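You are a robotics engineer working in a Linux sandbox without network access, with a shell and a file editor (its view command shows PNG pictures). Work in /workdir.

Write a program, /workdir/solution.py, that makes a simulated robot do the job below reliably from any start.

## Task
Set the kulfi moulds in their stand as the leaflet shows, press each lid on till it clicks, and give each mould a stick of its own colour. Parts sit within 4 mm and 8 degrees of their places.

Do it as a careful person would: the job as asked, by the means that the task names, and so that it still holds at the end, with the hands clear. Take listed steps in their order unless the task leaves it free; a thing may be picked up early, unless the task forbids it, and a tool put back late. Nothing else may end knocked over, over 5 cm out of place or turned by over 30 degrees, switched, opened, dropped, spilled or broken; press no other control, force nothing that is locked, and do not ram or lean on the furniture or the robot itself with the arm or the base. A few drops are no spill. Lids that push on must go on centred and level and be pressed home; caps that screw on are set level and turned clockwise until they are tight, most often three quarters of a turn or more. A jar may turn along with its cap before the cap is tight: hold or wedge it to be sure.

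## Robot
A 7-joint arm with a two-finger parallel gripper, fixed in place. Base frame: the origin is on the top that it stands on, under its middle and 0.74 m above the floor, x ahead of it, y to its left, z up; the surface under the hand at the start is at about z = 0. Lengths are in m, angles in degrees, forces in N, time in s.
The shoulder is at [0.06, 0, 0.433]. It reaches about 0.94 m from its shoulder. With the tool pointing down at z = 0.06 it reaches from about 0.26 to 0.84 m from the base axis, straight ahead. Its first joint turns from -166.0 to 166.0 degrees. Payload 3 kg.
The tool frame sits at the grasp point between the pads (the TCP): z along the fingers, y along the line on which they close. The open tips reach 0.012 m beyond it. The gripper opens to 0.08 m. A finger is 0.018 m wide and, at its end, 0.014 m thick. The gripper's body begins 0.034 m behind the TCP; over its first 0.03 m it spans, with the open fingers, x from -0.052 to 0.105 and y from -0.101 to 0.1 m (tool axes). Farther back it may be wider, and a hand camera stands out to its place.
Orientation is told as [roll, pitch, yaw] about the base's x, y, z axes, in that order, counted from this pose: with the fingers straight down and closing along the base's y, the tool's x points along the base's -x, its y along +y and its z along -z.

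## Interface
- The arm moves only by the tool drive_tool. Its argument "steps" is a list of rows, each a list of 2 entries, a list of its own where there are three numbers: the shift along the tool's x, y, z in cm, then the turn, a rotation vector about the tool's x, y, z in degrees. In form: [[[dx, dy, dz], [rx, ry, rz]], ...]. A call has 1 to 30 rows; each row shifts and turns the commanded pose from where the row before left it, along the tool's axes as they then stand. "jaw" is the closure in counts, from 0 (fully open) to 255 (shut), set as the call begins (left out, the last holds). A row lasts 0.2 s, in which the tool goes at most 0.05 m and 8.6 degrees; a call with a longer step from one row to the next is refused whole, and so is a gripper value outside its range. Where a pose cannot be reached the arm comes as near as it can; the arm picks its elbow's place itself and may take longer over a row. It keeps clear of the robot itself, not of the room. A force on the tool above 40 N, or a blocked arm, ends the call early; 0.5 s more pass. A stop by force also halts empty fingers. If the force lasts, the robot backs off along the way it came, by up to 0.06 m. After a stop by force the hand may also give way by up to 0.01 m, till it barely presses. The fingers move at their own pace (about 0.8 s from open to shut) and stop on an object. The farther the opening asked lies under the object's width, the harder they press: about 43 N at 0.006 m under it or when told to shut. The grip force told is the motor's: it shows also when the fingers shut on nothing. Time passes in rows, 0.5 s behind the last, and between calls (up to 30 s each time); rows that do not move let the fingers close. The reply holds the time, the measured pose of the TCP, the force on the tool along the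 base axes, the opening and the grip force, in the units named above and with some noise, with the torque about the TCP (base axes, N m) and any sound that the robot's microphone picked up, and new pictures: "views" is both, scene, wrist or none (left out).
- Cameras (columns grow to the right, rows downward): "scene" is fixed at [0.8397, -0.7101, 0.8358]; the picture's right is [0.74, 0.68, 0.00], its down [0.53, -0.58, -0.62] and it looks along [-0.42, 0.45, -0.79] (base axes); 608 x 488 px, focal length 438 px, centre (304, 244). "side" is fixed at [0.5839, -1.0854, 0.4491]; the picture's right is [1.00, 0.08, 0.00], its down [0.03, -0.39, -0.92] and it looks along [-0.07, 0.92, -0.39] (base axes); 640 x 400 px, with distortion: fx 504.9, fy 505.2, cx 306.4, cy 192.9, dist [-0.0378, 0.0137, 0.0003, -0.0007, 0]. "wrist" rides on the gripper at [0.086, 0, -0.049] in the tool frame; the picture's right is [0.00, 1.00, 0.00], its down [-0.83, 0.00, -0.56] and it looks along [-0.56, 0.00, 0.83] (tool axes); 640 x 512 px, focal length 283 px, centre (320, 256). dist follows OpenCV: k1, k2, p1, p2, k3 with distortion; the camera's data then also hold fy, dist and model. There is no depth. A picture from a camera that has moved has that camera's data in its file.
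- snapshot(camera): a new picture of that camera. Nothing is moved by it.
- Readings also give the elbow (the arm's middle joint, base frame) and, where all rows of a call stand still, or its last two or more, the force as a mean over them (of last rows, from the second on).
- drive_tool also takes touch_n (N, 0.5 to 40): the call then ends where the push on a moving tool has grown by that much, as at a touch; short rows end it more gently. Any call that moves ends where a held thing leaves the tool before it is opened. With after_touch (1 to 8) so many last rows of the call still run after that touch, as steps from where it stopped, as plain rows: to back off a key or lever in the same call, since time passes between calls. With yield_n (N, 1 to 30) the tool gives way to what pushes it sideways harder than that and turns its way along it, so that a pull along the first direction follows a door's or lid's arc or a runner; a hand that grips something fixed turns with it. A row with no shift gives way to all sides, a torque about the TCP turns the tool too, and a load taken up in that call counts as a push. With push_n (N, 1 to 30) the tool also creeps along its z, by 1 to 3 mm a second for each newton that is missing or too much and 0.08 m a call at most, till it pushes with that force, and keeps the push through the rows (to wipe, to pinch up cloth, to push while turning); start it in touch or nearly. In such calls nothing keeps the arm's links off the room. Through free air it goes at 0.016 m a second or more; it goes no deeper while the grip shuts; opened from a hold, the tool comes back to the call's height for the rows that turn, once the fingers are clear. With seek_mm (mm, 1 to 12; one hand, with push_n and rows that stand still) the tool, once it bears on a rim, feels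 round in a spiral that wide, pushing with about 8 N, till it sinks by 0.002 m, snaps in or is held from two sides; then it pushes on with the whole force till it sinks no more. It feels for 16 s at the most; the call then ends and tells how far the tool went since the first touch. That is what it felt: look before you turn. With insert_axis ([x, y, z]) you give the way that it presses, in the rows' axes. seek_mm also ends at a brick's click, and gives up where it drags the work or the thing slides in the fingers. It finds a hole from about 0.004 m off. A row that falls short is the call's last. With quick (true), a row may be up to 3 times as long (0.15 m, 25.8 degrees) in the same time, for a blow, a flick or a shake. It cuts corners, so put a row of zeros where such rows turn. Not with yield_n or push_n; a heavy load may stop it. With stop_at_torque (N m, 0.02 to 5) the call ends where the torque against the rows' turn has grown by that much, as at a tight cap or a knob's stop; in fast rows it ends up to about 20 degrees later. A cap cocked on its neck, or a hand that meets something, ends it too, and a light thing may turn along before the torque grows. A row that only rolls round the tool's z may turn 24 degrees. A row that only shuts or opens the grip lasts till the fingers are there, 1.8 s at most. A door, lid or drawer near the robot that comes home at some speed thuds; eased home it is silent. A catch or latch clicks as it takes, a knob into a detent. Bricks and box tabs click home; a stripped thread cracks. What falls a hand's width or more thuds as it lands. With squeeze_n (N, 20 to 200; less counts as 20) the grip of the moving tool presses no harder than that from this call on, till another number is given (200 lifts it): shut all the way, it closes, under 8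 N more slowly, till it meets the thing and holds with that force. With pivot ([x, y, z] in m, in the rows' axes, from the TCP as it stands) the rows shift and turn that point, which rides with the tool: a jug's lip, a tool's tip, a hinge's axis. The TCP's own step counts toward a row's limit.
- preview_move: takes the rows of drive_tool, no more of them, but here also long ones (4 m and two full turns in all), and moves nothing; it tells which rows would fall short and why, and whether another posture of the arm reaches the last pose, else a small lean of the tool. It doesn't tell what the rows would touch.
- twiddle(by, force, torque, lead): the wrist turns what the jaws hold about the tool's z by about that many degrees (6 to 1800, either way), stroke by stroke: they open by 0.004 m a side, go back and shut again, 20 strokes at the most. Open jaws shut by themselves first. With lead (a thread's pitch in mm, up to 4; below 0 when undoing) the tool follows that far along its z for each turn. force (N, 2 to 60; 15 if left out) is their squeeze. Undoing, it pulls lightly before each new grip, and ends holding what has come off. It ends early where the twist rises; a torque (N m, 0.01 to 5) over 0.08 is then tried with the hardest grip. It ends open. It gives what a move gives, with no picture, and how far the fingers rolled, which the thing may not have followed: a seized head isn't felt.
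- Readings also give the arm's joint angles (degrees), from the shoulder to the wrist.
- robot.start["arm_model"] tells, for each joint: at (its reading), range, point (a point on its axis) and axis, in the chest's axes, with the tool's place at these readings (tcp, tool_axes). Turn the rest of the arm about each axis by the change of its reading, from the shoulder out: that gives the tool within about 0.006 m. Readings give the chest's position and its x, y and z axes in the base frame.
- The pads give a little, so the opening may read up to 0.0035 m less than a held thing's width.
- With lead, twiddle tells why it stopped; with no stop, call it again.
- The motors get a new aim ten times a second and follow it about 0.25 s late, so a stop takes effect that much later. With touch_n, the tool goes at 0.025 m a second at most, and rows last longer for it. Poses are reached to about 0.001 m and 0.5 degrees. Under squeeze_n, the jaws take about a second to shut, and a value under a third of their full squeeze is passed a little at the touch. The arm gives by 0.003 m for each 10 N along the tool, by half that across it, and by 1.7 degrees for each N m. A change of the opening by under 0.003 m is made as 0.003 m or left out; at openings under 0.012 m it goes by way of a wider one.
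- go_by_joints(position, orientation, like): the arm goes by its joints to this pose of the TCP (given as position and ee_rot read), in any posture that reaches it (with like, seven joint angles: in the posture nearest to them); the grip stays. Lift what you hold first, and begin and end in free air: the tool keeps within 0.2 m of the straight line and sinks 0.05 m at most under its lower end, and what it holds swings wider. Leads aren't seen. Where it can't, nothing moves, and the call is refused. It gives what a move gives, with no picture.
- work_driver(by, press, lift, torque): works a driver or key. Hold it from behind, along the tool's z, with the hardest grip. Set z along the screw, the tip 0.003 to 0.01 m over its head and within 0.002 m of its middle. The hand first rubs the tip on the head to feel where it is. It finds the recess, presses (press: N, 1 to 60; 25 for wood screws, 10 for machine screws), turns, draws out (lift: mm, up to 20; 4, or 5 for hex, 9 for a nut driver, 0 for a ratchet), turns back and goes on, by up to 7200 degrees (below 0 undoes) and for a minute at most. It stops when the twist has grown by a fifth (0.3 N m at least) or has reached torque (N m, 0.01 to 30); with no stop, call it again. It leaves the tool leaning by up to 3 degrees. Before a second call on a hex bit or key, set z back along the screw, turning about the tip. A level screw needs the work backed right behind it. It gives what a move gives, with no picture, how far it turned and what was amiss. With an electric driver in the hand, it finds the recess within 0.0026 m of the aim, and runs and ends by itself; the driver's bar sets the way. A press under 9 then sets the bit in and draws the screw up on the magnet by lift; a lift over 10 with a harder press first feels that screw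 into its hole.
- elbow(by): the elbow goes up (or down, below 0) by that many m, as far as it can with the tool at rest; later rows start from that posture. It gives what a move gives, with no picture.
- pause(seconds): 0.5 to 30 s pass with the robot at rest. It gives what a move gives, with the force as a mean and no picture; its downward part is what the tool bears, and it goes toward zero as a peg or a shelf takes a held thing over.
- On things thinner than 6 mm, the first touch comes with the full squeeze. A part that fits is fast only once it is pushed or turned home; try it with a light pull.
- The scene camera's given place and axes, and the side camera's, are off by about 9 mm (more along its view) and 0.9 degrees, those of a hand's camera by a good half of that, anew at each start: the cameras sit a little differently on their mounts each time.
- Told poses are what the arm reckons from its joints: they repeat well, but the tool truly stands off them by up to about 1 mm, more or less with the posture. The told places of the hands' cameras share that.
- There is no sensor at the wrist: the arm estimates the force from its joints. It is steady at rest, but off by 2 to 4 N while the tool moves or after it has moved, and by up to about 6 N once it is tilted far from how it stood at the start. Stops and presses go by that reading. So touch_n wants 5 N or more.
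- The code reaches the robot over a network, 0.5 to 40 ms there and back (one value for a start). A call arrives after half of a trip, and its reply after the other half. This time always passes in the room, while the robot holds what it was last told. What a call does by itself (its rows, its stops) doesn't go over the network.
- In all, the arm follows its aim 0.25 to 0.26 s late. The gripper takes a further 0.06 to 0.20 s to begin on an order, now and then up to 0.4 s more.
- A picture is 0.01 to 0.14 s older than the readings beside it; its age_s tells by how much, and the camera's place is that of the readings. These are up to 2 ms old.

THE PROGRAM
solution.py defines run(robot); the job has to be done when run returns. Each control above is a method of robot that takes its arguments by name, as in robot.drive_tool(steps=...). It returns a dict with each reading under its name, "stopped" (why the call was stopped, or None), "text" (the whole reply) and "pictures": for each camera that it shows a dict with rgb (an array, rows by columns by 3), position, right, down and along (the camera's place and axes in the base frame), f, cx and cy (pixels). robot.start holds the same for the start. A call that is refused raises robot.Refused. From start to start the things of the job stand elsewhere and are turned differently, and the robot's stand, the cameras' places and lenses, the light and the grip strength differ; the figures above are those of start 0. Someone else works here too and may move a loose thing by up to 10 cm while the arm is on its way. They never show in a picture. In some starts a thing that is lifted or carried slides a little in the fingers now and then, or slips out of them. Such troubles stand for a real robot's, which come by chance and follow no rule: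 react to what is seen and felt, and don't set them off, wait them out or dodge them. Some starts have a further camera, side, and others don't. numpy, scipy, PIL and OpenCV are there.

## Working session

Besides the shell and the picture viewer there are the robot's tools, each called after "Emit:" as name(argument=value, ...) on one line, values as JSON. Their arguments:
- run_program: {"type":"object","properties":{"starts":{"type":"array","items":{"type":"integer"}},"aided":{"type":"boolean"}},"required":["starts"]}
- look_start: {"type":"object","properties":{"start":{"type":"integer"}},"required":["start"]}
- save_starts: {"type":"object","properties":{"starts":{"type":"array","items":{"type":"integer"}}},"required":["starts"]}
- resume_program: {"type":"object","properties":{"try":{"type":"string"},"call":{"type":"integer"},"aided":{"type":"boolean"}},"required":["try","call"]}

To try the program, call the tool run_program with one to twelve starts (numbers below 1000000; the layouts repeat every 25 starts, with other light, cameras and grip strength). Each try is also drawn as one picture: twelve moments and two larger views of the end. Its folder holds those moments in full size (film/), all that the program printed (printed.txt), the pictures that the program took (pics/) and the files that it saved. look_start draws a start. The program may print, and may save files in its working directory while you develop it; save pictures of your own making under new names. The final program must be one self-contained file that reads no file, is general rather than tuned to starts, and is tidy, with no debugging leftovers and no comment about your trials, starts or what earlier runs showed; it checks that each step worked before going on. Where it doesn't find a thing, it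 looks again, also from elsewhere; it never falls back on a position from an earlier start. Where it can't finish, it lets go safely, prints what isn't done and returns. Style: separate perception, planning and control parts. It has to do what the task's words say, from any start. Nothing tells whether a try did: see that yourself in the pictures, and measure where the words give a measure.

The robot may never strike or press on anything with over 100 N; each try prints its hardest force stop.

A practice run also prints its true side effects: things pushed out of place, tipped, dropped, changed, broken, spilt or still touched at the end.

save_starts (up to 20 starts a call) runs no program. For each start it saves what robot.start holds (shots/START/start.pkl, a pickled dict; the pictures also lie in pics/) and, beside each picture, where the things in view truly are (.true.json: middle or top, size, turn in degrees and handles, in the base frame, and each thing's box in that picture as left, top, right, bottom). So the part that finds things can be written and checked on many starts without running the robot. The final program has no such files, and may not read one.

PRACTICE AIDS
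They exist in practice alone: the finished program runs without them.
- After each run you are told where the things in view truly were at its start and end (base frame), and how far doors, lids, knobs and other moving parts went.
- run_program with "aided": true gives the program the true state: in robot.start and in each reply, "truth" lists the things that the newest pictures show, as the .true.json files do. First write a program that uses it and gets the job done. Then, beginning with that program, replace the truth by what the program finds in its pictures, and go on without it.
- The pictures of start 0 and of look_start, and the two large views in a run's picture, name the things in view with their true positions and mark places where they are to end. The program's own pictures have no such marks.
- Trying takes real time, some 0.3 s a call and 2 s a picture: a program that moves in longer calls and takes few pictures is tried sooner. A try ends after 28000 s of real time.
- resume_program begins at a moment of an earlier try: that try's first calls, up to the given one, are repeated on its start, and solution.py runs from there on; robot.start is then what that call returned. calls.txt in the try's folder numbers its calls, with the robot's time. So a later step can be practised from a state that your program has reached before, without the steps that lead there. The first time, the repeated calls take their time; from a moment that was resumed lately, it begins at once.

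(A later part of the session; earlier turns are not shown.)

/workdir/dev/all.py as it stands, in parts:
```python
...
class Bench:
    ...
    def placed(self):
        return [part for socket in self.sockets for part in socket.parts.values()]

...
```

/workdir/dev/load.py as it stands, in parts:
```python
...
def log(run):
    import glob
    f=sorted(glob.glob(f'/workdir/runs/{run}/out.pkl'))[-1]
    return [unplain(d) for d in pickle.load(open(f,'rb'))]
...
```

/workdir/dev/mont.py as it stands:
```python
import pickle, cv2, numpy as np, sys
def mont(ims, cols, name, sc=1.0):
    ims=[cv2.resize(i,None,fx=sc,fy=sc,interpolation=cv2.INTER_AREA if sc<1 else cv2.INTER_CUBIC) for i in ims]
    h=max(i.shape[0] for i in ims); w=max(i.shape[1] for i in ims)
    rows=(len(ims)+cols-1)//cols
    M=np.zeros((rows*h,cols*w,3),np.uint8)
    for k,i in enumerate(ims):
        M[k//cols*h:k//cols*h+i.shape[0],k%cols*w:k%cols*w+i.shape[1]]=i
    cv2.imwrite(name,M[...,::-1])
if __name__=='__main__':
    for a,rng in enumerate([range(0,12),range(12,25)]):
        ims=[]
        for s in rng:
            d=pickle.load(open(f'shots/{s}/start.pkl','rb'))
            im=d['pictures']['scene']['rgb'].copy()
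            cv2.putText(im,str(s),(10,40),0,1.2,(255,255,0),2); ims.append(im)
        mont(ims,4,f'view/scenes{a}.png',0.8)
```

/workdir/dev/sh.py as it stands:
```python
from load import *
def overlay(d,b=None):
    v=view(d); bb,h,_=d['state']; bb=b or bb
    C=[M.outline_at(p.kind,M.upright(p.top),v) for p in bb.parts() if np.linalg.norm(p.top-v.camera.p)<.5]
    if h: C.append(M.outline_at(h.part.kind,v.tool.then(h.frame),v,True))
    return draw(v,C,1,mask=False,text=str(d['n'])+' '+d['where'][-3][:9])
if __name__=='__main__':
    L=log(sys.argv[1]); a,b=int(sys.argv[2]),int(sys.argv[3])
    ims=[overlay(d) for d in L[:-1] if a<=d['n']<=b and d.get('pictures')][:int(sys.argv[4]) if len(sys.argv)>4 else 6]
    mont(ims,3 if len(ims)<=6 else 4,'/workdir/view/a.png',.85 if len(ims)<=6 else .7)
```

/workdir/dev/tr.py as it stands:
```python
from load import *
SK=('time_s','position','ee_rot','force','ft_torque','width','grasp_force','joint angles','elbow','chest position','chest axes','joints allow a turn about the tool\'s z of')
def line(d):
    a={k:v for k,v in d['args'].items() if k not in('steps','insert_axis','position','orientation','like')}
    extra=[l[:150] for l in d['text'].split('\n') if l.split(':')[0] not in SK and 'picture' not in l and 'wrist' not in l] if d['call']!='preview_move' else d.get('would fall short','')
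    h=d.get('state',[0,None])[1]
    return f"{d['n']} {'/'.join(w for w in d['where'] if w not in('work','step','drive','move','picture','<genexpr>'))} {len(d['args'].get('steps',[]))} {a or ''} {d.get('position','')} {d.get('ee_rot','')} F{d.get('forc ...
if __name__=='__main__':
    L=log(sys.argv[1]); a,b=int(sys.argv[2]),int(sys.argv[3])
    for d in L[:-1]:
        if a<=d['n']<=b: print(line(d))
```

View /workdir/view/a.png

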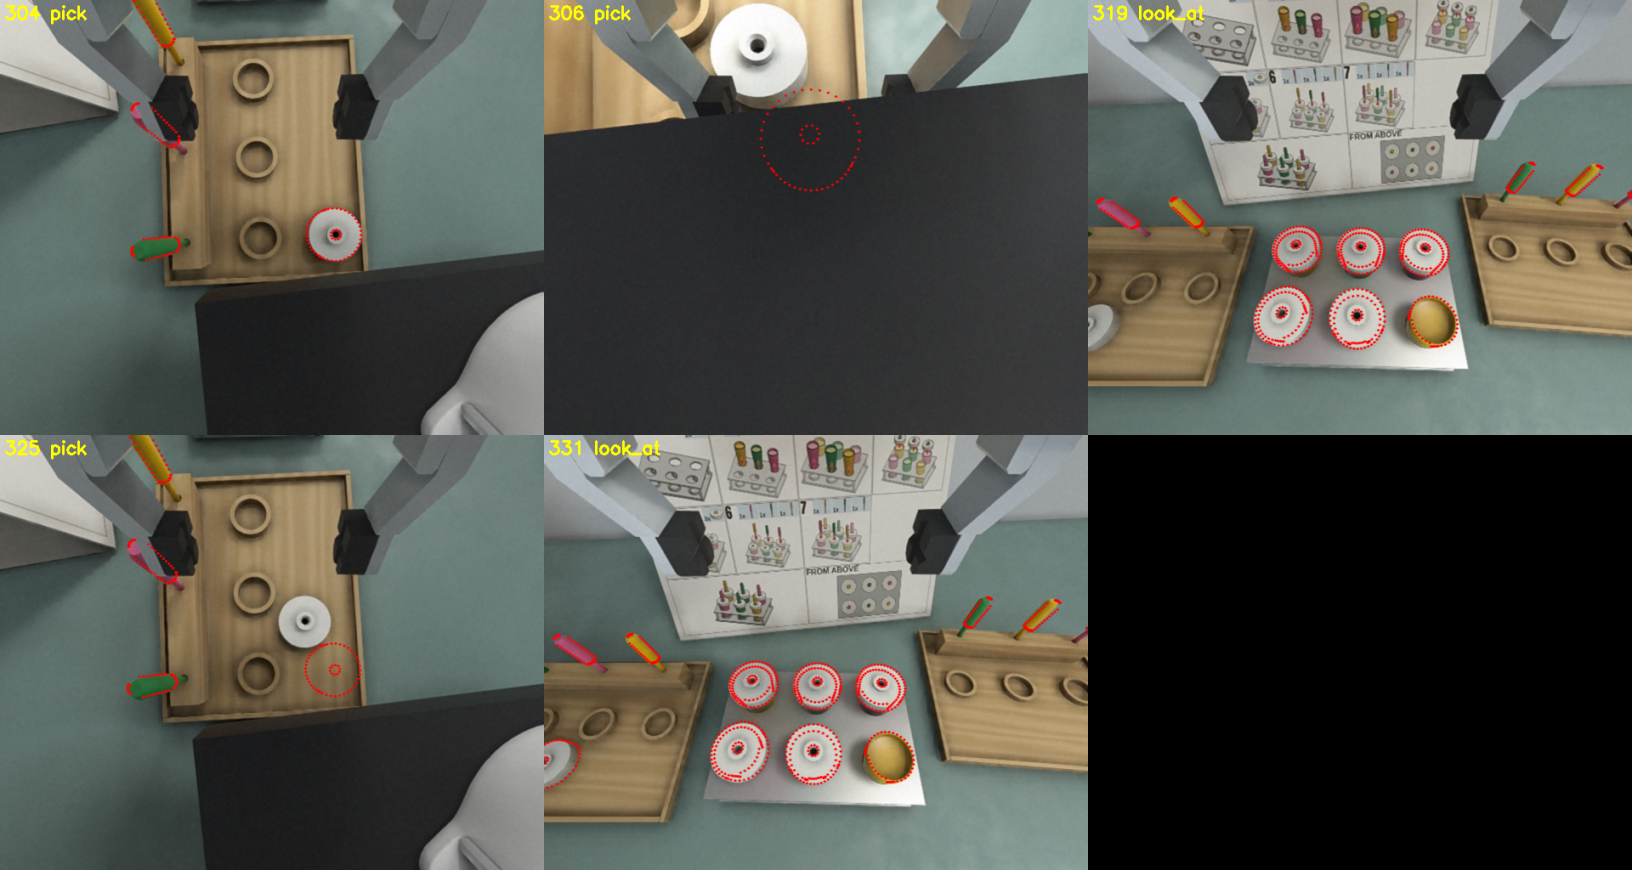

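Emit:
run_program(starts=[100,101,105,106,109,110,111,112,114,118,120,121])

```text
start 100: the program ran to its end; ended at 628 s after 388 calls; force stops 0; side effects: none; picture: runs/015_start100/film.png
truly, at the start (base frame, m): kulfi stand middle [0.474, -0.279, 0.024], turned -41.0 degrees; yellow kulfi mould middle [0.323, -0.066, 0.046], turned -38.0 degrees; yellow kulfi stick middle [0.423, -0.065, 0.06], turned -38.0 degrees; green kulfi mould middle [0.385, -0.114, 0.046], turned -38.0 degrees; green kulfi stick middle [0.3, 0.031, 0.06], turned -38.0 degrees; pink kulfi mould middle [0.262, -0.018, 0.046], turned -38.0 degrees; pink kulfi stick middle [0.36, -0.018, 0.06], turned -38.0 degrees; pink kulfi mould middle [0.689, -0.444, 0.046], turned -50.0 degrees; pink kulfi stick middle [0.786, -0.465, 0.06], turned -50.0 degrees; green kulfi mould middle [0.739, -0.504, 0.046], turned -50.0 degrees; green kulfi stick middle [0.686, -0.344, 0.06], turned -50.0 degrees; yellow kulfi mould middle [0.639, -0.384, 0.046], turned -50.0 degrees; yellow kulfi stick middle [0.737, -0.404, 0.06], turned -50.0 degrees; mould lid middle [0.219, -0.074, 0.016], turned -38.0 degrees; mould lid middle [0.28, -0.122, 0.016], turned -38.0 degrees; mould lid middle [0.342, -0.169, 0.016], turned -38.0 degrees
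truly, at the end (base frame, m): kulfi stand middle [0.472, -0.279, 0.024], turned -41.0 degrees; yellow kulfi mould middle [0.502, -0.349, 0.046], turned -42.0 degrees; yellow kulfi stick middle [0.422, -0.064, 0.06], turned -38.0 degrees; green kulfi mould middle [0.495, -0.254, 0.046], turned -68.0 degrees; green kulfi stick middle [0.299, 0.032, 0.06], turned -38.0 degrees; pink kulfi mould middle [0.399, -0.261, 0.046], turned -50.0 degrees; pink kulfi stick middle [0.361, -0.018, 0.06], turned -38.0 degrees; pink kulfi mould middle [0.547, -0.298, 0.046], turned -66.0 degrees; pink kulfi stick middle [0.786, -0.465, 0.06], turned -50.0 degrees; green kulfi mould middle [0.45, -0.305, 0.046], turned 90.0 degrees; green kulfi stick middle [0.686, -0.345, 0.06], turned -50.0 degrees; yellow kulfi mould middle [0.445, -0.209, 0.046], turned -49.0 degrees; yellow kulfi stick middle [0.737, -0.403, 0.06], turned -50.0 degrees; mould lid middle [0.45, -0.305, 0.082], turned -23.0 degrees; mould lid middle [0.399, -0.261, 0.082], turned -26.0 degrees; mould lid middle [0.495, -0.254, 0.082], turned -37.0 degrees
Looking again: a move fell short: stopped in row 3: the held thing left the tool; the commanded pose is now the measured one
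Looking again: the fingers did not get down to the white lid
Looking again: the white lid is no longer where it was
Looking again: no lid for the front right place was found in reach
Looking again: no lid for the front right place was found in reach
Looking again: no lid for the front right place was found in reach
Looking again: no lid for the front right place was found in reach
Looking again: no lid for the front right place was found in reach
Looking again: no lid for the front right place was found in reach
Not done: no lid in the front right place; no stick in the back left place; no stick in the back middle place; no stick in the back right place; no stick in the front left place; no stick in the front middle place; no stick in the front right place
cpu 67

start 101: the program ran to its end; ended at 765 s after 473 calls; force stops 0; side effects: none; picture: runs/015_start101/film.png
truly, at the start (base frame, m): kulfi stand middle [0.506, 0.234, 0.024], turned -136.0 degrees; yellow kulfi mould middle [0.71, 0.387, 0.046], turned -139.0 degrees; yellow kulfi stick middle [0.692, 0.289, 0.06], turned -139.0 degrees; green kulfi mould middle [0.651, 0.336, 0.046], turned -139.0 degrees; green kulfi stick middle [0.81, 0.391, 0.06], turned -139.0 degrees; pink kulfi mould middle [0.769, 0.438, 0.046], turned -139.0 degrees; pink kulfi stick middle [0.75, 0.341, 0.06], turned -139.0 degrees; pink kulfi mould middle [0.357, 0.028, 0.046], turned -137.0 degrees; pink kulfi stick middle [0.342, -0.07, 0.06], turned -137.0 degrees; green kulfi mould middle [0.3, -0.026, 0.046], turned -137.0 degrees; green kulfi stick middle [0.456, 0.036, 0.06], turned -137.0 degrees; yellow kulfi mould middle [0.414, 0.081, 0.046], turned -137.0 degrees; yellow kulfi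 stick middle [0.399, -0.018, 0.06], turned -137.0 degrees; mould lid middle [0.723, 0.491, 0.016], turned -139.0 degrees; mould lid middle [0.664, 0.44, 0.016], turned -139.0 degrees; mould lid middle [0.605, 0.389, 0.016], turned -139.0 degrees
truly, at the end (base frame, m): kulfi stand middle [0.506, 0.234, 0.024], turned -136.0 degrees; yellow kulfi mould middle [0.433, 0.211, 0.046], turned -137.0 degrees; yellow kulfi stick middle [0.579, 0.257, 0.082], turned -137.0 degrees; green kulfi mould middle [0.529, 0.21, 0.046], turned -134.0 degrees; green kulfi stick middle [0.481, 0.258, 0.082], turned -156.0 degrees; pink kulfi mould middle [0.531, 0.307, 0.046], turned -158.0 degrees; pink kulfi stick middle [0.531, 0.307, 0.082], turned -143.0 degrees; pink kulfi mould middle [0.481, 0.162, 0.046], turned -112.0 degrees; pink kulfi stick middle [0.481, 0.162, 0.082], turned -142.0 degrees; green kulfi mould middle [0.482, 0.259, 0.046], turned -136.0 degrees; green kulfi stick middle [0.53, 0.211, 0.082], turned -140.0 degrees; yellow kulfi mould middle [0.579, 0.257, 0.046], turned -134.0 degrees; yellow kulfi stick middle [0.433, 0.211, 0.082], turned -136.0 degrees; mould lid middle [0.482, 0.259, 0.082], turned 10.0 degrees; mould lid middle [0.481, 0.162, 0.082], turned -115.0 degrees; mould lid middle [0.579, 0.257, 0.082], turned -149.0 degrees
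Done.
cpu 67

start 105: the program ran to its end; ended at 782 s after 476 calls; force stops 0; side effects: none; picture: runs/015_start105/film.png
truly, at the start (base frame, m): kulfi stand middle [0.532, 0.203, 0.024], turned -133.0 degrees; yellow kulfi mould middle [0.695, 0.385, 0.046], turned -135.0 degrees; yellow kulfi stick middle [0.684, 0.285, 0.06], turned -135.0 degrees; green kulfi mould middle [0.64, 0.329, 0.046], turned -135.0 degrees; green kulfi stick middle [0.794, 0.396, 0.06], turned -135.0 degrees; pink kulfi mould middle [0.75, 0.44, 0.046], turned -135.0 degrees; pink kulfi stick middle [0.738, 0.342, 0.06], turned -135.0 degrees; pink kulfi mould middle [0.333, 0.011, 0.046], turned -127.0 degrees; pink kulfi stick middle [0.335, -0.088, 0.06], turned -127.0 degrees; green kulfi mould middle [0.286, -0.051, 0.046], turned -127.0 degrees; green kulfi stick middle [0.43, 0.035, 0.06], turned -127.0 degrees; yellow kulfi mould middle [0.381, 0.073, 0.046], turned -127.0 degrees; yellow kulfi stick middle [0.383, -0.027, 0.06], turned -127.0 degrees; mould lid middle [0.7, 0.489, 0.016], turned -135.0 degrees; mould lid middle [0.645, 0.434, 0.016], turned -135.0 degrees; mould lid middle [0.59, 0.379, 0.016], turned -135.0 degrees
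truly, at the end (base frame, m): kulfi stand middle [0.532, 0.203, 0.024], turned -133.0 degrees; yellow kulfi mould middle [0.461, 0.176, 0.046], turned -134.0 degrees; yellow kulfi stick middle [0.603, 0.23, 0.082], turned -136.0 degrees; green kulfi mould middle [0.557, 0.179, 0.046], turned -134.0 degrees; green kulfi stick middle [0.506, 0.227, 0.082], turned -157.0 degrees; pink kulfi mould middle [0.553, 0.276, 0.046], turned -150.0 degrees; pink kulfi stick middle [0.553, 0.276, 0.082], turned -132.0 degrees; pink kulfi mould middle [0.511, 0.13, 0.046], turned -103.0 degrees; pink kulfi stick middle [0.511, 0.13, 0.082], turned -126.0 degrees; green kulfi mould middle [0.507, 0.226, 0.046], turned -119.0 degrees; green kulfi stick middle [0.558, 0.179, 0.082], turned -123.0 degrees; yellow kulfi mould middle [0.602, 0.23, 0.046], turned -108.0 degrees; yellow kulfi stick middle [0.461, 0.176, 0.082], turned -128.0 degrees; mould lid middle [0.553, 0.276, 0.082], turned -105.0 degrees; mould lid middle [0.557, 0.179, 0.082], turned -102.0 degrees; mould lid middle [0.602, 0.23, 0.082], turned -167.0 degrees
Done.
cpu 79

start 106: the program ran to its end; ended at 933 s after 560 calls; force stops 0; side effects: none; picture: runs/015_start106/film.png
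truly, at the start (base frame, m): kulfi stand middle [0.499, 0.249, 0.024], turned -133.0 degrees; yellow kulfi mould middle [0.709, 0.391, 0.046], turned -133.0 degrees; yellow kulfi stick middle [0.702, 0.291, 0.06], turned -133.0 degrees; green kulfi mould middle [0.656, 0.334, 0.046], turned -133.0 degrees; green kulfi stick middle [0.808, 0.406, 0.06], turned -133.0 degrees; pink kulfi mould middle [0.762, 0.448, 0.046], turned -133.0 degrees; pink kulfi stick middle [0.754, 0.35, 0.06], turned -133.0 degrees; pink kulfi mould middle [0.361, 0.017, 0.046], turned -135.0 degrees; pink kulfi stick middle [0.349, -0.082, 0.06], turned -135.0 degrees; green kulfi mould middle [0.305, -0.039, 0.046], turned -135.0 degrees; green kulfi stick middle [0.46, 0.028, 0.06], turned -135.0 degrees; yellow kulfi mould middle [0.416, 0.072, 0.046], turned -135.0 degrees; yellow kulfi stick middle [0.404, -0.028, 0.06], turned -135.0 degrees; mould lid middle [0.71, 0.496, 0.016], turned -133.0 degrees; mould lid middle [0.658, 0.438, 0.016], turned -133.0 degrees; mould lid middle [0.605, 0.381, 0.016], turned -133.0 degrees
truly, at the end (base frame, m): kulfi stand middle [0.499, 0.249, 0.024], turned -133.0 degrees; yellow kulfi mould middle [0.428, 0.221, 0.046], turned -133.0 degrees; yellow kulfi stick middle [0.704, 0.291, 0.06], turned -133.0 degrees; green kulfi mould middle [0.525, 0.226, 0.046], turned -136.0 degrees; green kulfi stick middle [0.811, 0.406, 0.06], turned -133.0 degrees; pink kulfi mould middle [0.521, 0.321, 0.046], turned 8.0 degrees; pink kulfi stick middle [0.758, 0.348, 0.06], turned -133.0 degrees; pink kulfi mould middle [0.478, 0.176, 0.046], turned -105.0 degrees; pink kulfi stick middle [0.348, -0.082, 0.06], turned -135.0 degrees; green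 kulfi mould middle [0.474, 0.272, 0.046], turned -134.0 degrees; green kulfi stick middle [0.46, 0.028, 0.06], turned -135.0 degrees; yellow kulfi mould middle [0.571, 0.275, 0.046], turned -138.0 degrees; yellow kulfi stick middle [0.405, -0.027, 0.06], turned -135.0 degrees; mould lid middle [0.474, 0.272, 0.082], turned 0.0 degrees; mould lid middle [0.478, 0.176, 0.082], turned -96.0 degrees; mould lid middle [0.571, 0.275, 0.082], turned -156.0 degrees
Looking again: a move fell short: stopped in row 7: the held thing left the tool; the commanded pose is now the measured one
Looking again: no lid for the front right place was found in reach
Looking again: no lid for the front right place was found in reach
Looking again: no lid for the front right place was found in reach
Looking again: no lid for the front right place was found in reach
Looking again: no lid for the front right place was found in reach
Not done: no lid in the front right place; no stick in the back left place; no stick in the back middle place; no stick in the back right place; no stick in the front left place; no stick in the front middle place; no stick in the front right place
cpu 95

start 109: the program ran to its end; ended at 803 s after 490 calls; force stops 0; side effects: none; picture: runs/015_start109/film.png
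truly, at the start (base frame, m): kulfi stand middle [0.539, 0.184, 0.024], turned 0.0 degrees; yellow kulfi mould middle [0.294, 0.206, 0.046], turned 0.0 degrees; yellow kulfi stick middle [0.372, 0.267, 0.06], turned 0.0 degrees; green kulfi mould middle [0.372, 0.205, 0.046], turned 0.0 degrees; green kulfi stick middle [0.216, 0.268, 0.06], turned 0.0 degrees; pink kulfi mould middle [0.216, 0.206, 0.046], turned 0.0 degrees; pink kulfi stick middle [0.294, 0.267, 0.06], turned 0.0 degrees; pink kulfi mould middle [0.801, 0.203, 0.046], turned 1.0 degrees; pink kulfi stick middle [0.878, 0.266, 0.06], turned 1.0 degrees; green kulfi mould middle [0.879, 0.205, 0.046], turned 1.0 degrees; green kulfi stick middle [0.722, 0.264, 0.06], turned 1.0 degrees; yellow kulfi mould middle [0.723, 0.202, 0.046], turned 1.0 degrees; yellow kulfi stick middle [0.8, 0.266, 0.06], turned 1.0 degrees; mould lid middle [0.215, 0.136, 0.016], turned 0.0 degrees; mould lid middle [0.293, 0.136, 0.016], turned 0.0 degrees; mould lid middle [0.371, 0.135, 0.016], turned 0.0 degrees
truly, at the end (base frame, m): kulfi stand middle [0.539, 0.182, 0.024], turned -1.0 degrees; yellow kulfi mould middle [0.606, 0.147, 0.046], turned 2.0 degrees; yellow kulfi stick middle [0.472, 0.218, 0.082], turned -4.0 degrees; green kulfi mould middle [0.54, 0.216, 0.046], turned -2.0 degrees; green kulfi stick middle [0.539, 0.148, 0.082], turned 2.0 degrees; pink kulfi mould middle [0.471, 0.15, 0.046], turned 4.0 degrees; pink kulfi stick middle [0.608, 0.216, 0.082], turned 1.0 degrees; pink kulfi mould middle [0.607, 0.216, 0.046], turned -20.0 degrees; pink kulfi stick middle [0.471, 0.15, 0.082], turned 114.0 degrees; green kulfi mould middle [0.539, 0.148, 0.046], turned 122.0 degrees; green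 kulfi stick middle [0.54, 0.216, 0.082], turned 1.0 degrees; yellow kulfi mould middle [0.472, 0.218, 0.046], turned 1.0 degrees; yellow kulfi stick middle [0.606, 0.146, 0.082], turned -5.0 degrees; mould lid middle [0.606, 0.147, 0.082], turned -60.0 degrees; mould lid middle [0.471, 0.15, 0.082], turned -2.0 degrees; mould lid middle [0.472, 0.218, 0.082], turned 4.0 degrees
Looking again: the white lid is no longer where it was
Done.
cpu 76

start 110: the program ran to its end; ended at 780 s after 488 calls; force stops 0; side effects: none; picture: runs/015_start110/film.png
truly, at the start (base frame, m): kulfi stand middle [0.525, -0.191, 0.024], turned 175.0 degrees; yellow kulfi mould middle [0.789, -0.227, 0.046], turned -177.0 degrees; yellow kulfi stick middle [0.715, -0.293, 0.06], turned -177.0 degrees; green kulfi mould middle [0.711, -0.231, 0.046], turned -177.0 degrees; green kulfi stick middle [0.871, -0.284, 0.06], turned -177.0 degrees; pink kulfi mould middle [0.867, -0.222, 0.046], turned -177.0 degrees; pink kulfi stick middle [0.793, -0.287, 0.06], turned -177.0 degrees; pink kulfi mould middle [0.258, -0.235, 0.046], turned 172.0 degrees; pink kulfi stick middle [0.172, -0.284, 0.06], turned 172.0 degrees; green kulfi mould middle [0.18, -0.224, 0.046], turned 172.0 degrees; green kulfi stick middle [0.326, -0.307, 0.06], turned 172.0 degrees; yellow kulfi mould middle [0.335, -0.245, 0.046], turned 172.0 degrees; yellow kulfi stick middle [0.249, -0.296, 0.06], turned 172.0 degrees; mould lid middle [0.863, -0.152, 0.016], turned -177.0 degrees; mould lid middle [0.785, -0.157, 0.016], turned -177.0 degrees; mould lid middle [0.707, -0.161, 0.016], turned -177.0 degrees
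truly, at the end (base frame, m): kulfi stand middle [0.525, -0.191, 0.024], turned 175.0 degrees; yellow kulfi mould middle [0.46, -0.151, 0.046], turned -179.0 degrees; yellow kulfi stick middle [0.461, -0.151, 0.082], turned -174.0 degrees; green kulfi mould middle [0.521, -0.225, 0.046], turned -173.0 degrees; green kulfi stick middle [0.528, -0.157, 0.082], turned 174.0 degrees; pink kulfi mould middle [0.596, -0.162, 0.046], turned 151.0 degrees; pink kulfi stick middle [0.596, -0.162, 0.082], turned -171.0 degrees; pink kulfi mould middle [0.454, -0.22, 0.046], turned -160.0 degrees; pink kulfi stick middle [0.454, -0.219, 0.082], turned 173.0 degrees; green kulfi mould middle [0.527, -0.157, 0.046], turned 167.0 degrees; green kulfi stick middle [0.521, -0.225, 0.082], turned 174.0 degrees; yellow kulfi mould middle [0.589, -0.231, 0.046], turned 170.0 degrees; yellow kulfi stick middle [0.589, -0.231, 0.082], turned 177.0 degrees; mould lid middle [0.527, -0.157, 0.082], turned -58.0 degrees; mould lid middle [0.454, -0.22, 0.082], turned -153.0 degrees; mould lid middle [0.589, -0.231, 0.082], turned -176.0 degrees
Looking again: the white lid is no longer where it was
Done.
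cpu 71

start 111: the program ran to its end; ended at 848 s after 523 calls; force stops 0; side effects: none; picture: runs/015_start111/film.png
truly, at the start (base frame, m): kulfi stand middle [0.526, 0.219, 0.024], turned -126.0 degrees; yellow kulfi mould middle [0.714, 0.39, 0.046], turned -132.0 degrees; yellow kulfi stick middle [0.707, 0.291, 0.06], turned -132.0 degrees; green kulfi mould middle [0.662, 0.333, 0.046], turned -132.0 degrees; green kulfi stick middle [0.813, 0.406, 0.06], turned -132.0 degrees; pink kulfi mould middle [0.767, 0.448, 0.046], turned -132.0 degrees; pink kulfi stick middle [0.759, 0.349, 0.06], turned -132.0 degrees; pink kulfi mould middle [0.34, 0.021, 0.046], turned -120.0 degrees; pink kulfi stick middle [0.354, -0.077, 0.06], turned -120.0 degrees; green kulfi mould middle [0.302, -0.046, 0.046], turned -120.0 degrees; green kulfi stick middle [0.433, 0.058, 0.06], turned -120.0 degrees; yellow kulfi mould middle [0.379, 0.089, 0.046], turned -120.0 degrees; yellow kulfi stick middle [0.394, -0.01, 0.06], turned -120.0 degrees; mould lid middle [0.715, 0.495, 0.016], turned -132.0 degrees; mould lid middle [0.663, 0.437, 0.016], turned -132.0 degrees; mould lid middle [0.61, 0.38, 0.016], turned -132.0 degrees
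truly, at the end (base frame, m): kulfi stand middle [0.526, 0.219, 0.024], turned -126.0 degrees; yellow kulfi mould middle [0.459, 0.184, 0.046], turned -130.0 degrees; yellow kulfi stick middle [0.459, 0.184, 0.082], turned -131.0 degrees; green kulfi mould middle [0.555, 0.199, 0.046], turned -132.0 degrees; green kulfi stick middle [0.499, 0.238, 0.082], turned -132.0 degrees; pink kulfi mould middle [0.538, 0.294, 0.046], turned -156.0 degrees; pink kulfi stick middle [0.538, 0.294, 0.082], turned -137.0 degrees; pink kulfi mould middle [0.515, 0.144, 0.046], turned -97.0 degrees; pink kulfi stick middle [0.515, 0.144, 0.082], turned -119.0 degrees; green kulfi mould middle [0.499, 0.239, 0.046], turned -123.0 degrees; green kulfi stick middle [0.555, 0.199, 0.082], turned -116.0 degrees; yellow kulfi mould middle [0.594, 0.254, 0.046], turned -101.0 degrees; yellow kulfi stick middle [0.594, 0.254, 0.082], turned -120.0 degrees; mould lid middle [0.538, 0.294, 0.082], turned -81.0 degrees; mould lid middle [0.555, 0.199, 0.082], turned -97.0 degrees; mould lid middle [0.594, 0.254, 0.082], turned -144.0 degrees
Looking again: the leaflet could not be read
Looking again: a move fell short: out of reach
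Looking again: a move fell short: out of reach
Done.
cpu 82

start 112: the program ran to its end; ended at 765 s after 473 calls; force stops 1, the hardest at 40 N; side effects: none; picture: runs/015_start112/film.png
truly, at the start (base frame, m): kulfi stand middle [0.523, 0.168, 0.024], turned 3.0 degrees; yellow kulfi mould middle [0.259, 0.186, 0.046], turned -6.0 degrees; yellow kulfi stick middle [0.344, 0.239, 0.06], turned -6.0 degrees; green kulfi mould middle [0.337, 0.177, 0.046], turned -6.0 degrees; green kulfi stick middle [0.189, 0.256, 0.06], turned -6.0 degrees; pink kulfi mould middle [0.182, 0.195, 0.046], turned -6.0 degrees; pink kulfi stick middle [0.266, 0.247, 0.06], turned -6.0 degrees; pink kulfi mould middle [0.786, 0.182, 0.046], turned -5.0 degrees; pink kulfi stick middle [0.869, 0.236, 0.06], turned -5.0 degrees; green kulfi mould middle [0.864, 0.175, 0.046], turned -5.0 degrees; green kulfi stick middle [0.714, 0.25, 0.06], turned -5.0 degrees; yellow kulfi mould middle [0.709, 0.188, 0.046], turned -5.0 degrees; yellow kulfi stick middle [0.792, 0.244, 0.06], turned -5.0 degrees; mould lid middle [0.174, 0.125, 0.016], turned -6.0 degrees; mould lid middle [0.252, 0.116, 0.016], turned -6.0 degrees; mould lid middle [0.329, 0.108, 0.016], turned -6.0 degrees
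truly, at the end (base frame, m): kulfi stand middle [0.523, 0.168, 0.024], turned 3.0 degrees; yellow kulfi mould middle [0.593, 0.137, 0.046], turned -6.0 degrees; yellow kulfi stick middle [0.455, 0.198, 0.082], turned -12.0 degrees; green kulfi mould middle [0.522, 0.203, 0.046], turned -27.0 degrees; green kulfi stick middle [0.526, 0.135, 0.082], turned -5.0 degrees; pink kulfi mould middle [0.458, 0.131, 0.046], turned 13.0 degrees; pink kulfi stick middle [0.59, 0.206, 0.082], turned -4.0 degrees; pink kulfi mould middle [0.59, 0.206, 0.046], turned -27.0 degrees; pink kulfi stick middle [0.459, 0.131, 0.082], turned 5.0 degrees; green kulfi mould middle [0.526, 0.134, 0.046], turned 9.0 degrees; green kulfi stick middle [0.521, 0.203, 0.082], turned -2.0 degrees; yellow kulfi mould middle [0.454, 0.198, 0.046], turned -4.0 degrees; yellow kulfi stick middle [0.593, 0.138, 0.082], turned -10.0 degrees; mould lid middle [0.593, 0.137, 0.082], turned 39.0 degrees; mould lid middle [0.526, 0.134, 0.082], turned -2.0 degrees; mould lid middle [0.59, 0.206, 0.082], turned -7.0 degrees
Done.
cpu 73

start 114: the program ran to its end; ended at 854 s after 518 calls; force stops 1, the hardest at 40 N; side effects: none; picture: runs/015_start114/film.png
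truly, at the start (base frame, m): kulfi stand middle [0.53, 0.138, 0.024], turned -5.0 degrees; yellow kulfi mould middle [0.256, 0.172, 0.046], turned -4.0 degrees; yellow kulfi stick middle [0.338, 0.229, 0.06], turned -4.0 degrees; green kulfi mould middle [0.333, 0.167, 0.046], turned -4.0 degrees; green kulfi stick middle [0.182, 0.24, 0.06], turned -4.0 degrees; pink kulfi mould middle [0.178, 0.178, 0.046], turned -4.0 degrees; pink kulfi stick middle [0.26, 0.233, 0.06], turned -4.0 degrees; pink kulfi mould middle [0.812, 0.183, 0.046], turned -8.0 degrees; pink kulfi stick middle [0.898, 0.233, 0.06], turned -8.0 degrees; green kulfi mould middle [0.889, 0.173, 0.046], turned -8.0 degrees; green kulfi stick middle [0.743, 0.255, 0.06], turned -8.0 degrees; yellow kulfi mould middle [0.735, 0.194, 0.046], turned -8.0 degrees; yellow kulfi stick middle [0.82, 0.245, 0.06], turned -8.0 degrees; mould lid middle [0.173, 0.108, 0.016], turned -4.0 degrees; mould lid middle [0.251, 0.103, 0.016], turned -4.0 degrees; mould lid middle [0.329, 0.097, 0.016], turned -4.0 degrees
truly, at the end (base frame, m): kulfi stand middle [0.53, 0.138, 0.024], turned -5.0 degrees; yellow kulfi mould middle [0.594, 0.099, 0.046], turned -124.0 degrees; yellow kulfi stick middle [0.465, 0.179, 0.082], turned -1.0 degrees; green kulfi mould middle [0.533, 0.172, 0.046], turned -25.0 degrees; green kulfi stick middle [0.527, 0.105, 0.082], turned -4.0 degrees; pink kulfi mould middle [0.459, 0.111, 0.046], turned -34.0 degrees; pink kulfi stick middle [0.601, 0.166, 0.082], turned -8.0 degrees; pink kulfi mould middle [0.601, 0.166, 0.046], turned -34.0 degrees; pink kulfi stick middle [0.459, 0.111, 0.082], turned 92.0 degrees; green kulfi mould middle [0.527, 0.105, 0.046], turned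 116.0 degrees; green kulfi stick middle [0.533, 0.172, 0.082], turned -6.0 degrees; yellow kulfi mould middle [0.465, 0.179, 0.046], turned -11.0 degrees; yellow kulfi stick middle [0.594, 0.098, 0.082], turned -4.0 degrees; mould lid middle [0.594, 0.099, 0.082], turned 44.0 degrees; mould lid middle [0.459, 0.111, 0.082], turned -6.0 degrees; mould lid middle [0.601, 0.166, 0.082], turned -6.0 degrees
Looking again: the white lid is no longer where it was
Looking again: the fingers missed the white lid
Done.
cpu 79

start 118: the program ran to its end; ended at 921 s after 543 calls; force stops 0; side effects: none; picture: runs/015_start118/film.png
truly, at the start (base frame, m): kulfi stand middle [0.518, 0.236, 0.024], turned -137.0 degrees; yellow kulfi mould middle [0.724, 0.4, 0.046], turned -132.0 degrees; yellow kulfi stick middle [0.718, 0.3, 0.06], turned -132.0 degrees; green kulfi mould middle [0.672, 0.342, 0.046], turned -132.0 degrees; green kulfi stick middle [0.822, 0.416, 0.06], turned -132.0 degrees; pink kulfi mould middle [0.776, 0.458, 0.046], turned -132.0 degrees; pink kulfi stick middle [0.769, 0.359, 0.06], turned -132.0 degrees; pink kulfi mould middle [0.336, 0.016, 0.046], turned -137.0 degrees; pink kulfi stick middle [0.32, -0.082, 0.06], turned -137.0 degrees; green kulfi mould middle [0.279, -0.037, 0.046], turned -137.0 degrees; green kulfi stick middle [0.435, 0.024, 0.06], turned -137.0 degrees; yellow kulfi mould middle [0.393, 0.069, 0.046], turned -137.0 degrees; yellow kulfi stick middle [0.378, -0.029, 0.06], turned -137.0 degrees; mould lid middle [0.723, 0.505, 0.016], turned -132.0 degrees; mould lid middle [0.671, 0.446, 0.016], turned -132.0 degrees; mould lid middle [0.619, 0.388, 0.016], turned -132.0 degrees
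truly, at the end (base frame, m): kulfi stand middle [0.518, 0.236, 0.024], turned -137.0 degrees; yellow kulfi mould middle [0.446, 0.214, 0.046], turned -135.0 degrees; yellow kulfi stick middle [0.446, 0.214, 0.082], turned -128.0 degrees; green kulfi mould middle [0.541, 0.211, 0.046], turned -127.0 degrees; green kulfi stick middle [0.495, 0.261, 0.082], turned 30.0 degrees; pink kulfi mould middle [0.545, 0.307, 0.046], turned -84.0 degrees; pink kulfi stick middle [0.545, 0.307, 0.082], turned -137.0 degrees; pink kulfi mould middle [0.491, 0.165, 0.046], turned -112.0 degrees; pink kulfi stick middle [0.491, 0.165, 0.082], turned -136.0 degrees; green kulfi mould middle [0.495, 0.261, 0.046], turned -108.0 degrees; green kulfi stick middle [0.542, 0.211, 0.082], turned -139.0 degrees; yellow kulfi mould middle [0.591, 0.258, 0.046], turned -132.0 degrees; yellow kulfi stick middle [0.591, 0.258, 0.082], turned -136.0 degrees; mould lid middle [0.495, 0.261, 0.082], turned 23.0 degrees; mould lid middle [0.491, 0.165, 0.082], turned -108.0 degrees; mould lid middle [0.591, 0.258, 0.082], turned -128.0 degrees
Looking again: a move fell short: stopped in row 3: the held thing left the tool; the commanded pose is now the measured one
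Looking again: the white lid is no longer where it was
Looking again: a move fell short: out of reach
Looking again: a stick did not go home
Done.
cpu 83

start 120: the program ran to its end; ended at 871 s after 529 calls; force stops 1, the hardest at 40 N; side effects: none; picture: runs/015_start120/film.png
truly, at the start (base frame, m): kulfi stand middle [0.526, 0.145, 0.024], turned 5.0 degrees; yellow kulfi mould middle [0.254, 0.193, 0.046], turned -5.0 degrees; yellow kulfi stick middle [0.337, 0.248, 0.06], turned -5.0 degrees; green kulfi mould middle [0.331, 0.186, 0.046], turned -5.0 degrees; green kulfi stick middle [0.182, 0.262, 0.06], turned -5.0 degrees; pink kulfi mould middle [0.176, 0.2, 0.046], turned -5.0 degrees; pink kulfi stick middle [0.259, 0.254, 0.06], turned -5.0 degrees; pink kulfi mould middle [0.787, 0.176, 0.046], turned -5.0 degrees; pink kulfi stick middle [0.87, 0.231, 0.06], turned -5.0 degrees; green kulfi mould middle [0.864, 0.17, 0.046], turned -5.0 degrees; green kulfi stick middle [0.714, 0.244, 0.06], turned -5.0 degrees; yellow kulfi mould middle [0.709, 0.182, 0.046], turned -5.0 degrees; yellow kulfi stick middle [0.792, 0.238, 0.06], turned -5.0 degrees; mould lid middle [0.169, 0.13, 0.016], turned -5.0 degrees; mould lid middle [0.247, 0.123, 0.016], turned -5.0 degrees; mould lid middle [0.325, 0.116, 0.016], turned -5.0 degrees
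truly, at the end (base frame, m): kulfi stand middle [0.526, 0.145, 0.024], turned 5.0 degrees; yellow kulfi mould middle [0.597, 0.116, 0.046], turned -9.0 degrees; yellow kulfi stick middle [0.456, 0.174, 0.082], turned -5.0 degrees; green kulfi mould middle [0.524, 0.179, 0.046], turned -15.0 degrees; green kulfi stick middle [0.528, 0.112, 0.082], turned -8.0 degrees; pink kulfi mould middle [0.462, 0.106, 0.046], turned 10.0 degrees; pink kulfi stick middle [0.592, 0.184, 0.082], turned -6.0 degrees; pink kulfi mould middle [0.592, 0.184, 0.046], turned -22.0 degrees; pink kulfi stick middle [0.462, 0.106, 0.082], turned -4.0 degrees; green kulfi mould middle [0.528, 0.111, 0.046], turned 124.0 degrees; green kulfi stick middle [0.524, 0.179, 0.082], turned -4.0 degrees; yellow kulfi mould middle [0.456, 0.174, 0.046], turned -6.0 degrees; yellow kulfi stick middle [0.597, 0.116, 0.082], turned -4.0 degrees; mould lid middle [0.597, 0.116, 0.082], turned 35.0 degrees; mould lid middle [0.528, 0.111, 0.082], turned -116.0 degrees; mould lid middle [0.592, 0.184, 0.082], turned 1.0 degrees
Looking again: a move fell short: stopped in row 4: the held thing left the tool; the commanded pose is now the measured one
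Looking again: the white lid is not seen in the fingers
Looking again: the white lid is not seen in the fingers
Looking again: a lid did not go over its mould's rim
Done.
cpu 86

start 121: the program ran to its end; ended at 791 s after 488 calls; force stops 0; side effects: none; picture: runs/015_start121/film.png
truly, at the start (base frame, m): kulfi stand middle [0.524, 0.169, 0.024], turned 4.0 degrees; yellow kulfi mould middle [0.268, 0.203, 0.046], turned 1.0 degrees; yellow kulfi stick middle [0.345, 0.267, 0.06], turned 1.0 degrees; green kulfi mould middle [0.346, 0.205, 0.046], turned 1.0 degrees; green kulfi stick middle [0.189, 0.263, 0.06], turned 1.0 degrees; pink kulfi mould middle [0.19, 0.201, 0.046], turned 1.0 degrees; pink kulfi stick middle [0.267, 0.264, 0.06], turned 1.0 degrees; pink kulfi mould middle [0.808, 0.171, 0.046], turned -2.0 degrees; pink kulfi stick middle [0.889, 0.228, 0.06], turned -2.0 degrees; green kulfi mould middle [0.886, 0.167, 0.046], turned -2.0 degrees; green kulfi stick middle [0.733, 0.236, 0.06], turned -2.0 degrees; yellow kulfi mould middle [0.73, 0.174, 0.046], turned -2.0 degrees; yellow kulfi stick middle [0.811, 0.233, 0.06], turned -2.0 degrees; mould lid middle [0.192, 0.131, 0.016], turned 1.0 degrees; mould lid middle [0.27, 0.133, 0.016], turned 1.0 degrees; mould lid middle [0.348, 0.135, 0.016], turned 1.0 degrees
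truly, at the end (base frame, m): kulfi stand middle [0.524, 0.169, 0.024], turned 4.0 degrees; yellow kulfi mould middle [0.595, 0.139, 0.046], turned 2.0 degrees; yellow kulfi stick middle [0.454, 0.198, 0.082], turned 4.0 degrees; green kulfi mould middle [0.523, 0.202, 0.046], turned -1.0 degrees; green kulfi stick middle [0.528, 0.134, 0.082], turned 3.0 degrees; pink kulfi mould middle [0.46, 0.13, 0.046], turned -7.0 degrees; pink kulfi stick middle [0.59, 0.208, 0.082], turned -1.0 degrees; pink kulfi mould middle [0.59, 0.208, 0.046], turned -23.0 degrees; pink kulfi stick middle [0.459, 0.13, 0.082], turned 151.0 degrees; green kulfi mould middle [0.528, 0.134, 0.046], turned 121.0 degrees; green kulfi stick middle [0.523, 0.202, 0.082], turned -1.0 degrees; yellow kulfi mould middle [0.454, 0.197, 0.046], turned 1.0 degrees; yellow kulfi stick middle [0.596, 0.139, 0.082], turned -9.0 degrees; mould lid middle [0.595, 0.139, 0.082], turned 19.0 degrees; mould lid middle [0.46, 0.13, 0.082], turned -4.0 degrees; mould lid middle [0.523, 0.202, 0.082], turned 10.0 degrees
Looking again: a stick did not go home
Done.
cpu 73
```

```bash
cd /workdir/dev; cat > slips.py <<'EOF'
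from load import *
import glob
for r in sorted(sum((glob.glob('/workdir/runs/%s*'%a) for a in sys.argv[1:]),[])):
    run=os.path.basename(r); L=log(run)
    for i,d in enumerate(L[:-1]):
        t=d.get('text','')
        if 'left the tool' in t or 'thud' in t:
            h=d['state'][1]; j=i-1
            while 'position' not in L[j]: j-=1
            k=i
            while L[k]['args'].get('jaw')!=255: k-=1
            print(run,d['n'],'/'.join(d['where'][-4:]),h and (str(h.part),round(h.lean),h.top.round(4)),'from',L[j]['position'],'to',d['position'],'w',L[j]['width'],d['width'],'t since grip %.1f'%(d['time_s']-L[k]['time_s']),[l for l in t.split('\n') if 'heard' in l],'placed',len(d['state'][0].placed()))
        if 'force on the tool' in t and 'as was asked' not in t: print(run,d['n'],'FORCE','/'.join(d['where'][-4:]),d['position'],d['ee_rot'],d['force'],d['width'],[l[:120] for l in t.split('\n') if 'stopped' in l])
EOF
python slips.py 013 014 015
```

```text
013_start17 278 place/carry_over/move/drive ('white lid', 0, array([-0.0001, -0.    ,  0.0076])) from [0.6707, 0.4323, 0.16] to [0.5562, 0.2883, 0.1604] w 0.0479 0.0163 t since grip 4.8 ['heard: thud'] placed 8
013_start17 402 FORCE work/step/pick/set_jaws [0.1821, -0.0614, 0.0322] [-0.3, -32.0, -177.1] [0.8, 0.7, 1.5] 0.0445 ['stopped in row 1: the force on the tool passed its limit at 47 N (the readings are from after the stop); the commanded p']
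015_start100 238 step/pick/move/drive ('white lid', 0, array([0.0005, 0.    , 0.006 ])) from [0.6342, -0.4882, 0.048] to [0.6352, -0.4878, 0.1281] w 0.0476 0.0143 t since grip 2.3 [] placed 8
015_start106 313 place/carry_over/move/drive ('white lid', -12, array([-0.0035,  0.    ,  0.008 ])) from [0.3339, 0.0164, 0.1605] to [0.4348, 0.2067, 0.1601] w 0.0476 0.0 t since grip 4.1 [] placed 11
015_start112 282 FORCE work/step/pick/set_jaws [0.2513, 0.1161, 0.0269] [-0.1, 4.0, 41.3] [-1.5, 0.8, 4.0] 0.0477 ['stopped in row 1: the force on the tool passed its limit at 40 N (the readings are from after the stop); the commanded p']
015_start114 220 FORCE work/step/pick/set_jaws [0.8032, 0.1147, 0.0267] [-0.2, 0.1, 28.6] [0.0, -0.6, -0.6] 0.0576 ['stopped in row 1: the force on the tool passed its limit at 40 N (the readings are from after the stop); the commanded p']
015_start118 159 step/pick/move/drive ('pink mould', 24, array([-0.0022, -0.    , -0.0011])) from [0.773, 0.4555, 0.1058] to [0.7728, 0.455, 0.201] w 0.0405 0.0 t since grip 2.4 [] placed 5
015_start120 231 FORCE work/step/pick/set_jaws [0.324, 0.1159, 0.0261] [-0.2, 0.0, 43.9] [2.2, 2.5, 0.7] 0.0479 ['stopped in row 1: the force on the tool passed its limit at 40 N (the readings are from after the stop); the commanded p']
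015_start120 284 step/pick/move/drive ('white lid', -4, array([-0.0011, -0.    ,  0.0062])) from [0.2442, 0.1239, 0.0506] to [0.3114, 0.1678, 0.16] w 0.0479 0.0053 t since grip 2.6 ['heard: thud'] placed 10
```

View /workdir/runs/015_start106/film.png

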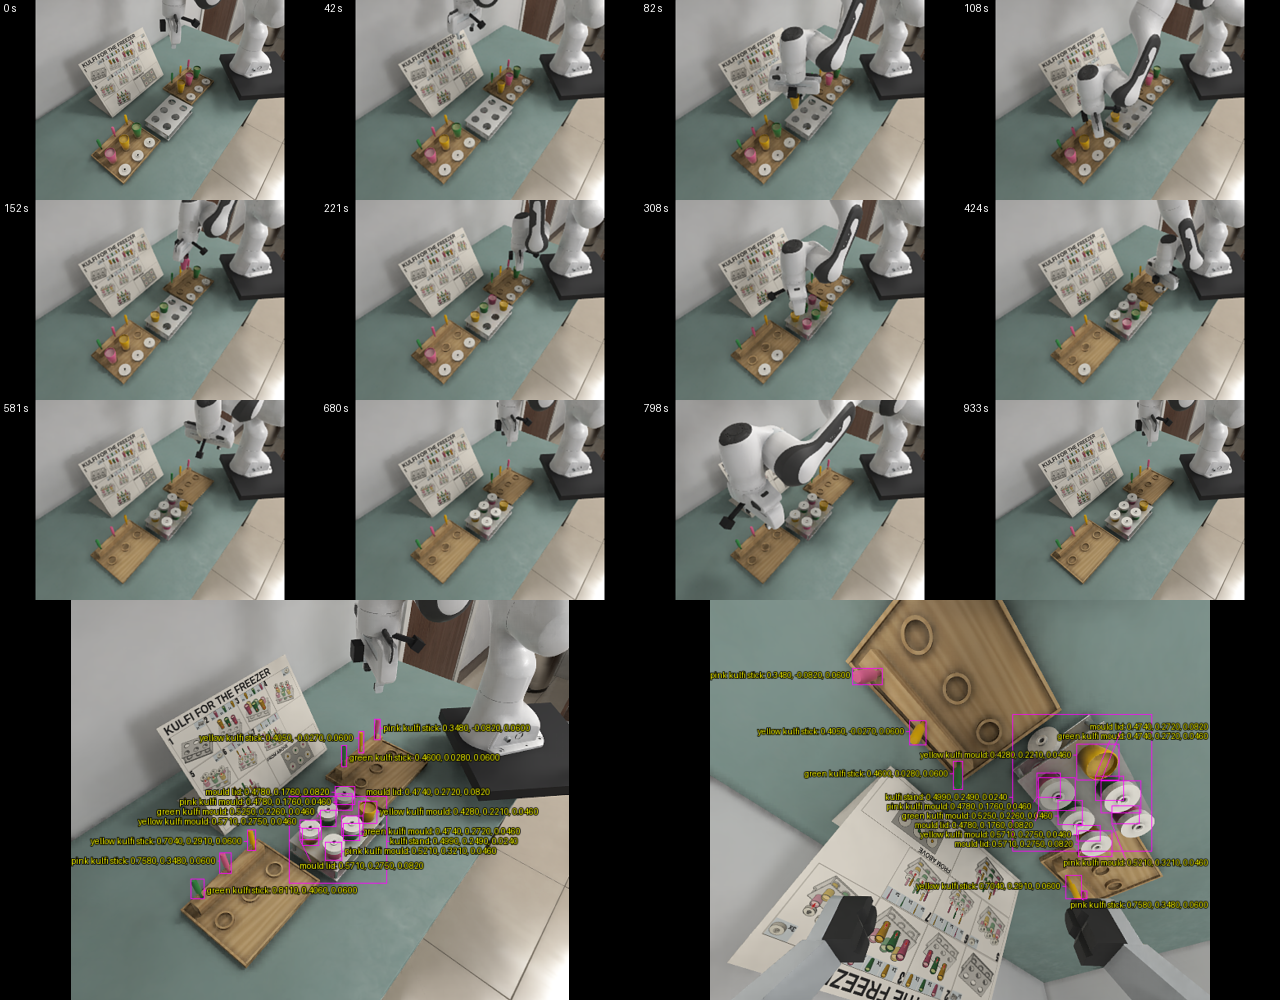

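```bash
cd /workdir/dev && cat > pics.py <<'EOF'
from load import *
from sh import overlay
# usage: pics.py run:n run:n ...   (first picture at or after n)
ims=[]; cache={}
for a in sys.argv[1:]:
    r,n=a.split(':')[:2]; L=cache.setdefault(r,None) or log(r); cache[r]=L
    k=int(a.split(':')[2]) if a.count(':')>1 else 1
    ims+=[overlay(d) for d in [d for d in L[:-1] if d['n']>=int(n) and d.get('pictures')][:k]]
mont(ims,3 if len(ims) in (5,6,9) else 2 if len(ims)<=4 else 4,'/workdir/view/a.png',1 if len(ims)<=4 else .8 if len(ims)<=6 else .65)
EOF
python pics.py 015_start106:314:3 015_start100:239:3; python tr.py 015_start106 308 313 | cut -c1-260;  python tr.py 015_start100 234 238 | cut -c1-260
```

```text
308 pick 1  [0.2549, 0.0102, 0.0278] [0.1, 12.1, 13.4] F[0.0, -1.4, 3.3] w0.0557 
309 <module>/pick/set_jaws 1 {'jaw': 255, 'squeeze_n': 30} [0.2549, 0.0101, 0.0286] [0.1, 12.1, 13.4] F[-0.3, -1.3, 1.3] w0.0476 ['mean force: [-0.26, -1.55, 1.54]']
310 pick 2  [0.2546, 0.0102, 0.0507] [0.1, 12.1, 13.4] F[-0.4, -1.3, -1.5] w0.0476  H[-3.5  0.   8. ]/-12.0
311 pick 4  [0.3339, 0.0164, 0.1605] [0.1, 12.1, 13.4] F[-1.3, -1.3, -0.2] w0.0476  H[-3.5  0.   8. ]/-12.0
312 place/carry_over/can_drive 2    F w  H[-3.5  0.   8. ]/-12.0
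313 place/carry_over 7  [0.4348, 0.2067, 0.1601] [-0.1, 12.0, 11.0] F[-1.2, -2.2, 0.9] w0.0 ['stopped in row 7: the held thing left the tool; the commanded pose is now the measured one'] H[-3.5  0.   8. ]/-12.0
234 pick 1 {'touch_n': 8} [0.6347, -0.488, 0.048] [0.1, 0.2, -20.2] F[0.2, 1.2, -0.7] w0.0556 
235 pick/descend 9 {'touch_n': 6} [0.6352, -0.4886, 0.0252] [-0.1, 0.1, -20.2] F[-1.9, 2.4, 3.2] w0.0556 
236 <module>/pick/set_jaws 1 {'jaw': 255, 'squeeze_n': 30} [0.6352, -0.4888, 0.0252] [-0.3, 0.0, -20.3] F[-0.6, 0.0, 3.2] w0.0476 ['mean force: [-1.1, 0.86, 3.22]']
237 pick 3  [0.6342, -0.4882, 0.048] [0.2, 0.2, -20.3] F[0.4, 0.8, -1.5] w0.0476  H[0.5 0.  6. ]/0.0
238 pick 4  [0.6352, -0.4878, 0.1281] [-0.1, 0.2, -20.2] F[-0.4, -0.5, -1.8] w0.0143 ['stopped in row 3: the held thing left the tool; the commanded pose is now the measured one'] H[0.5 0.  6. ]/0.0
```

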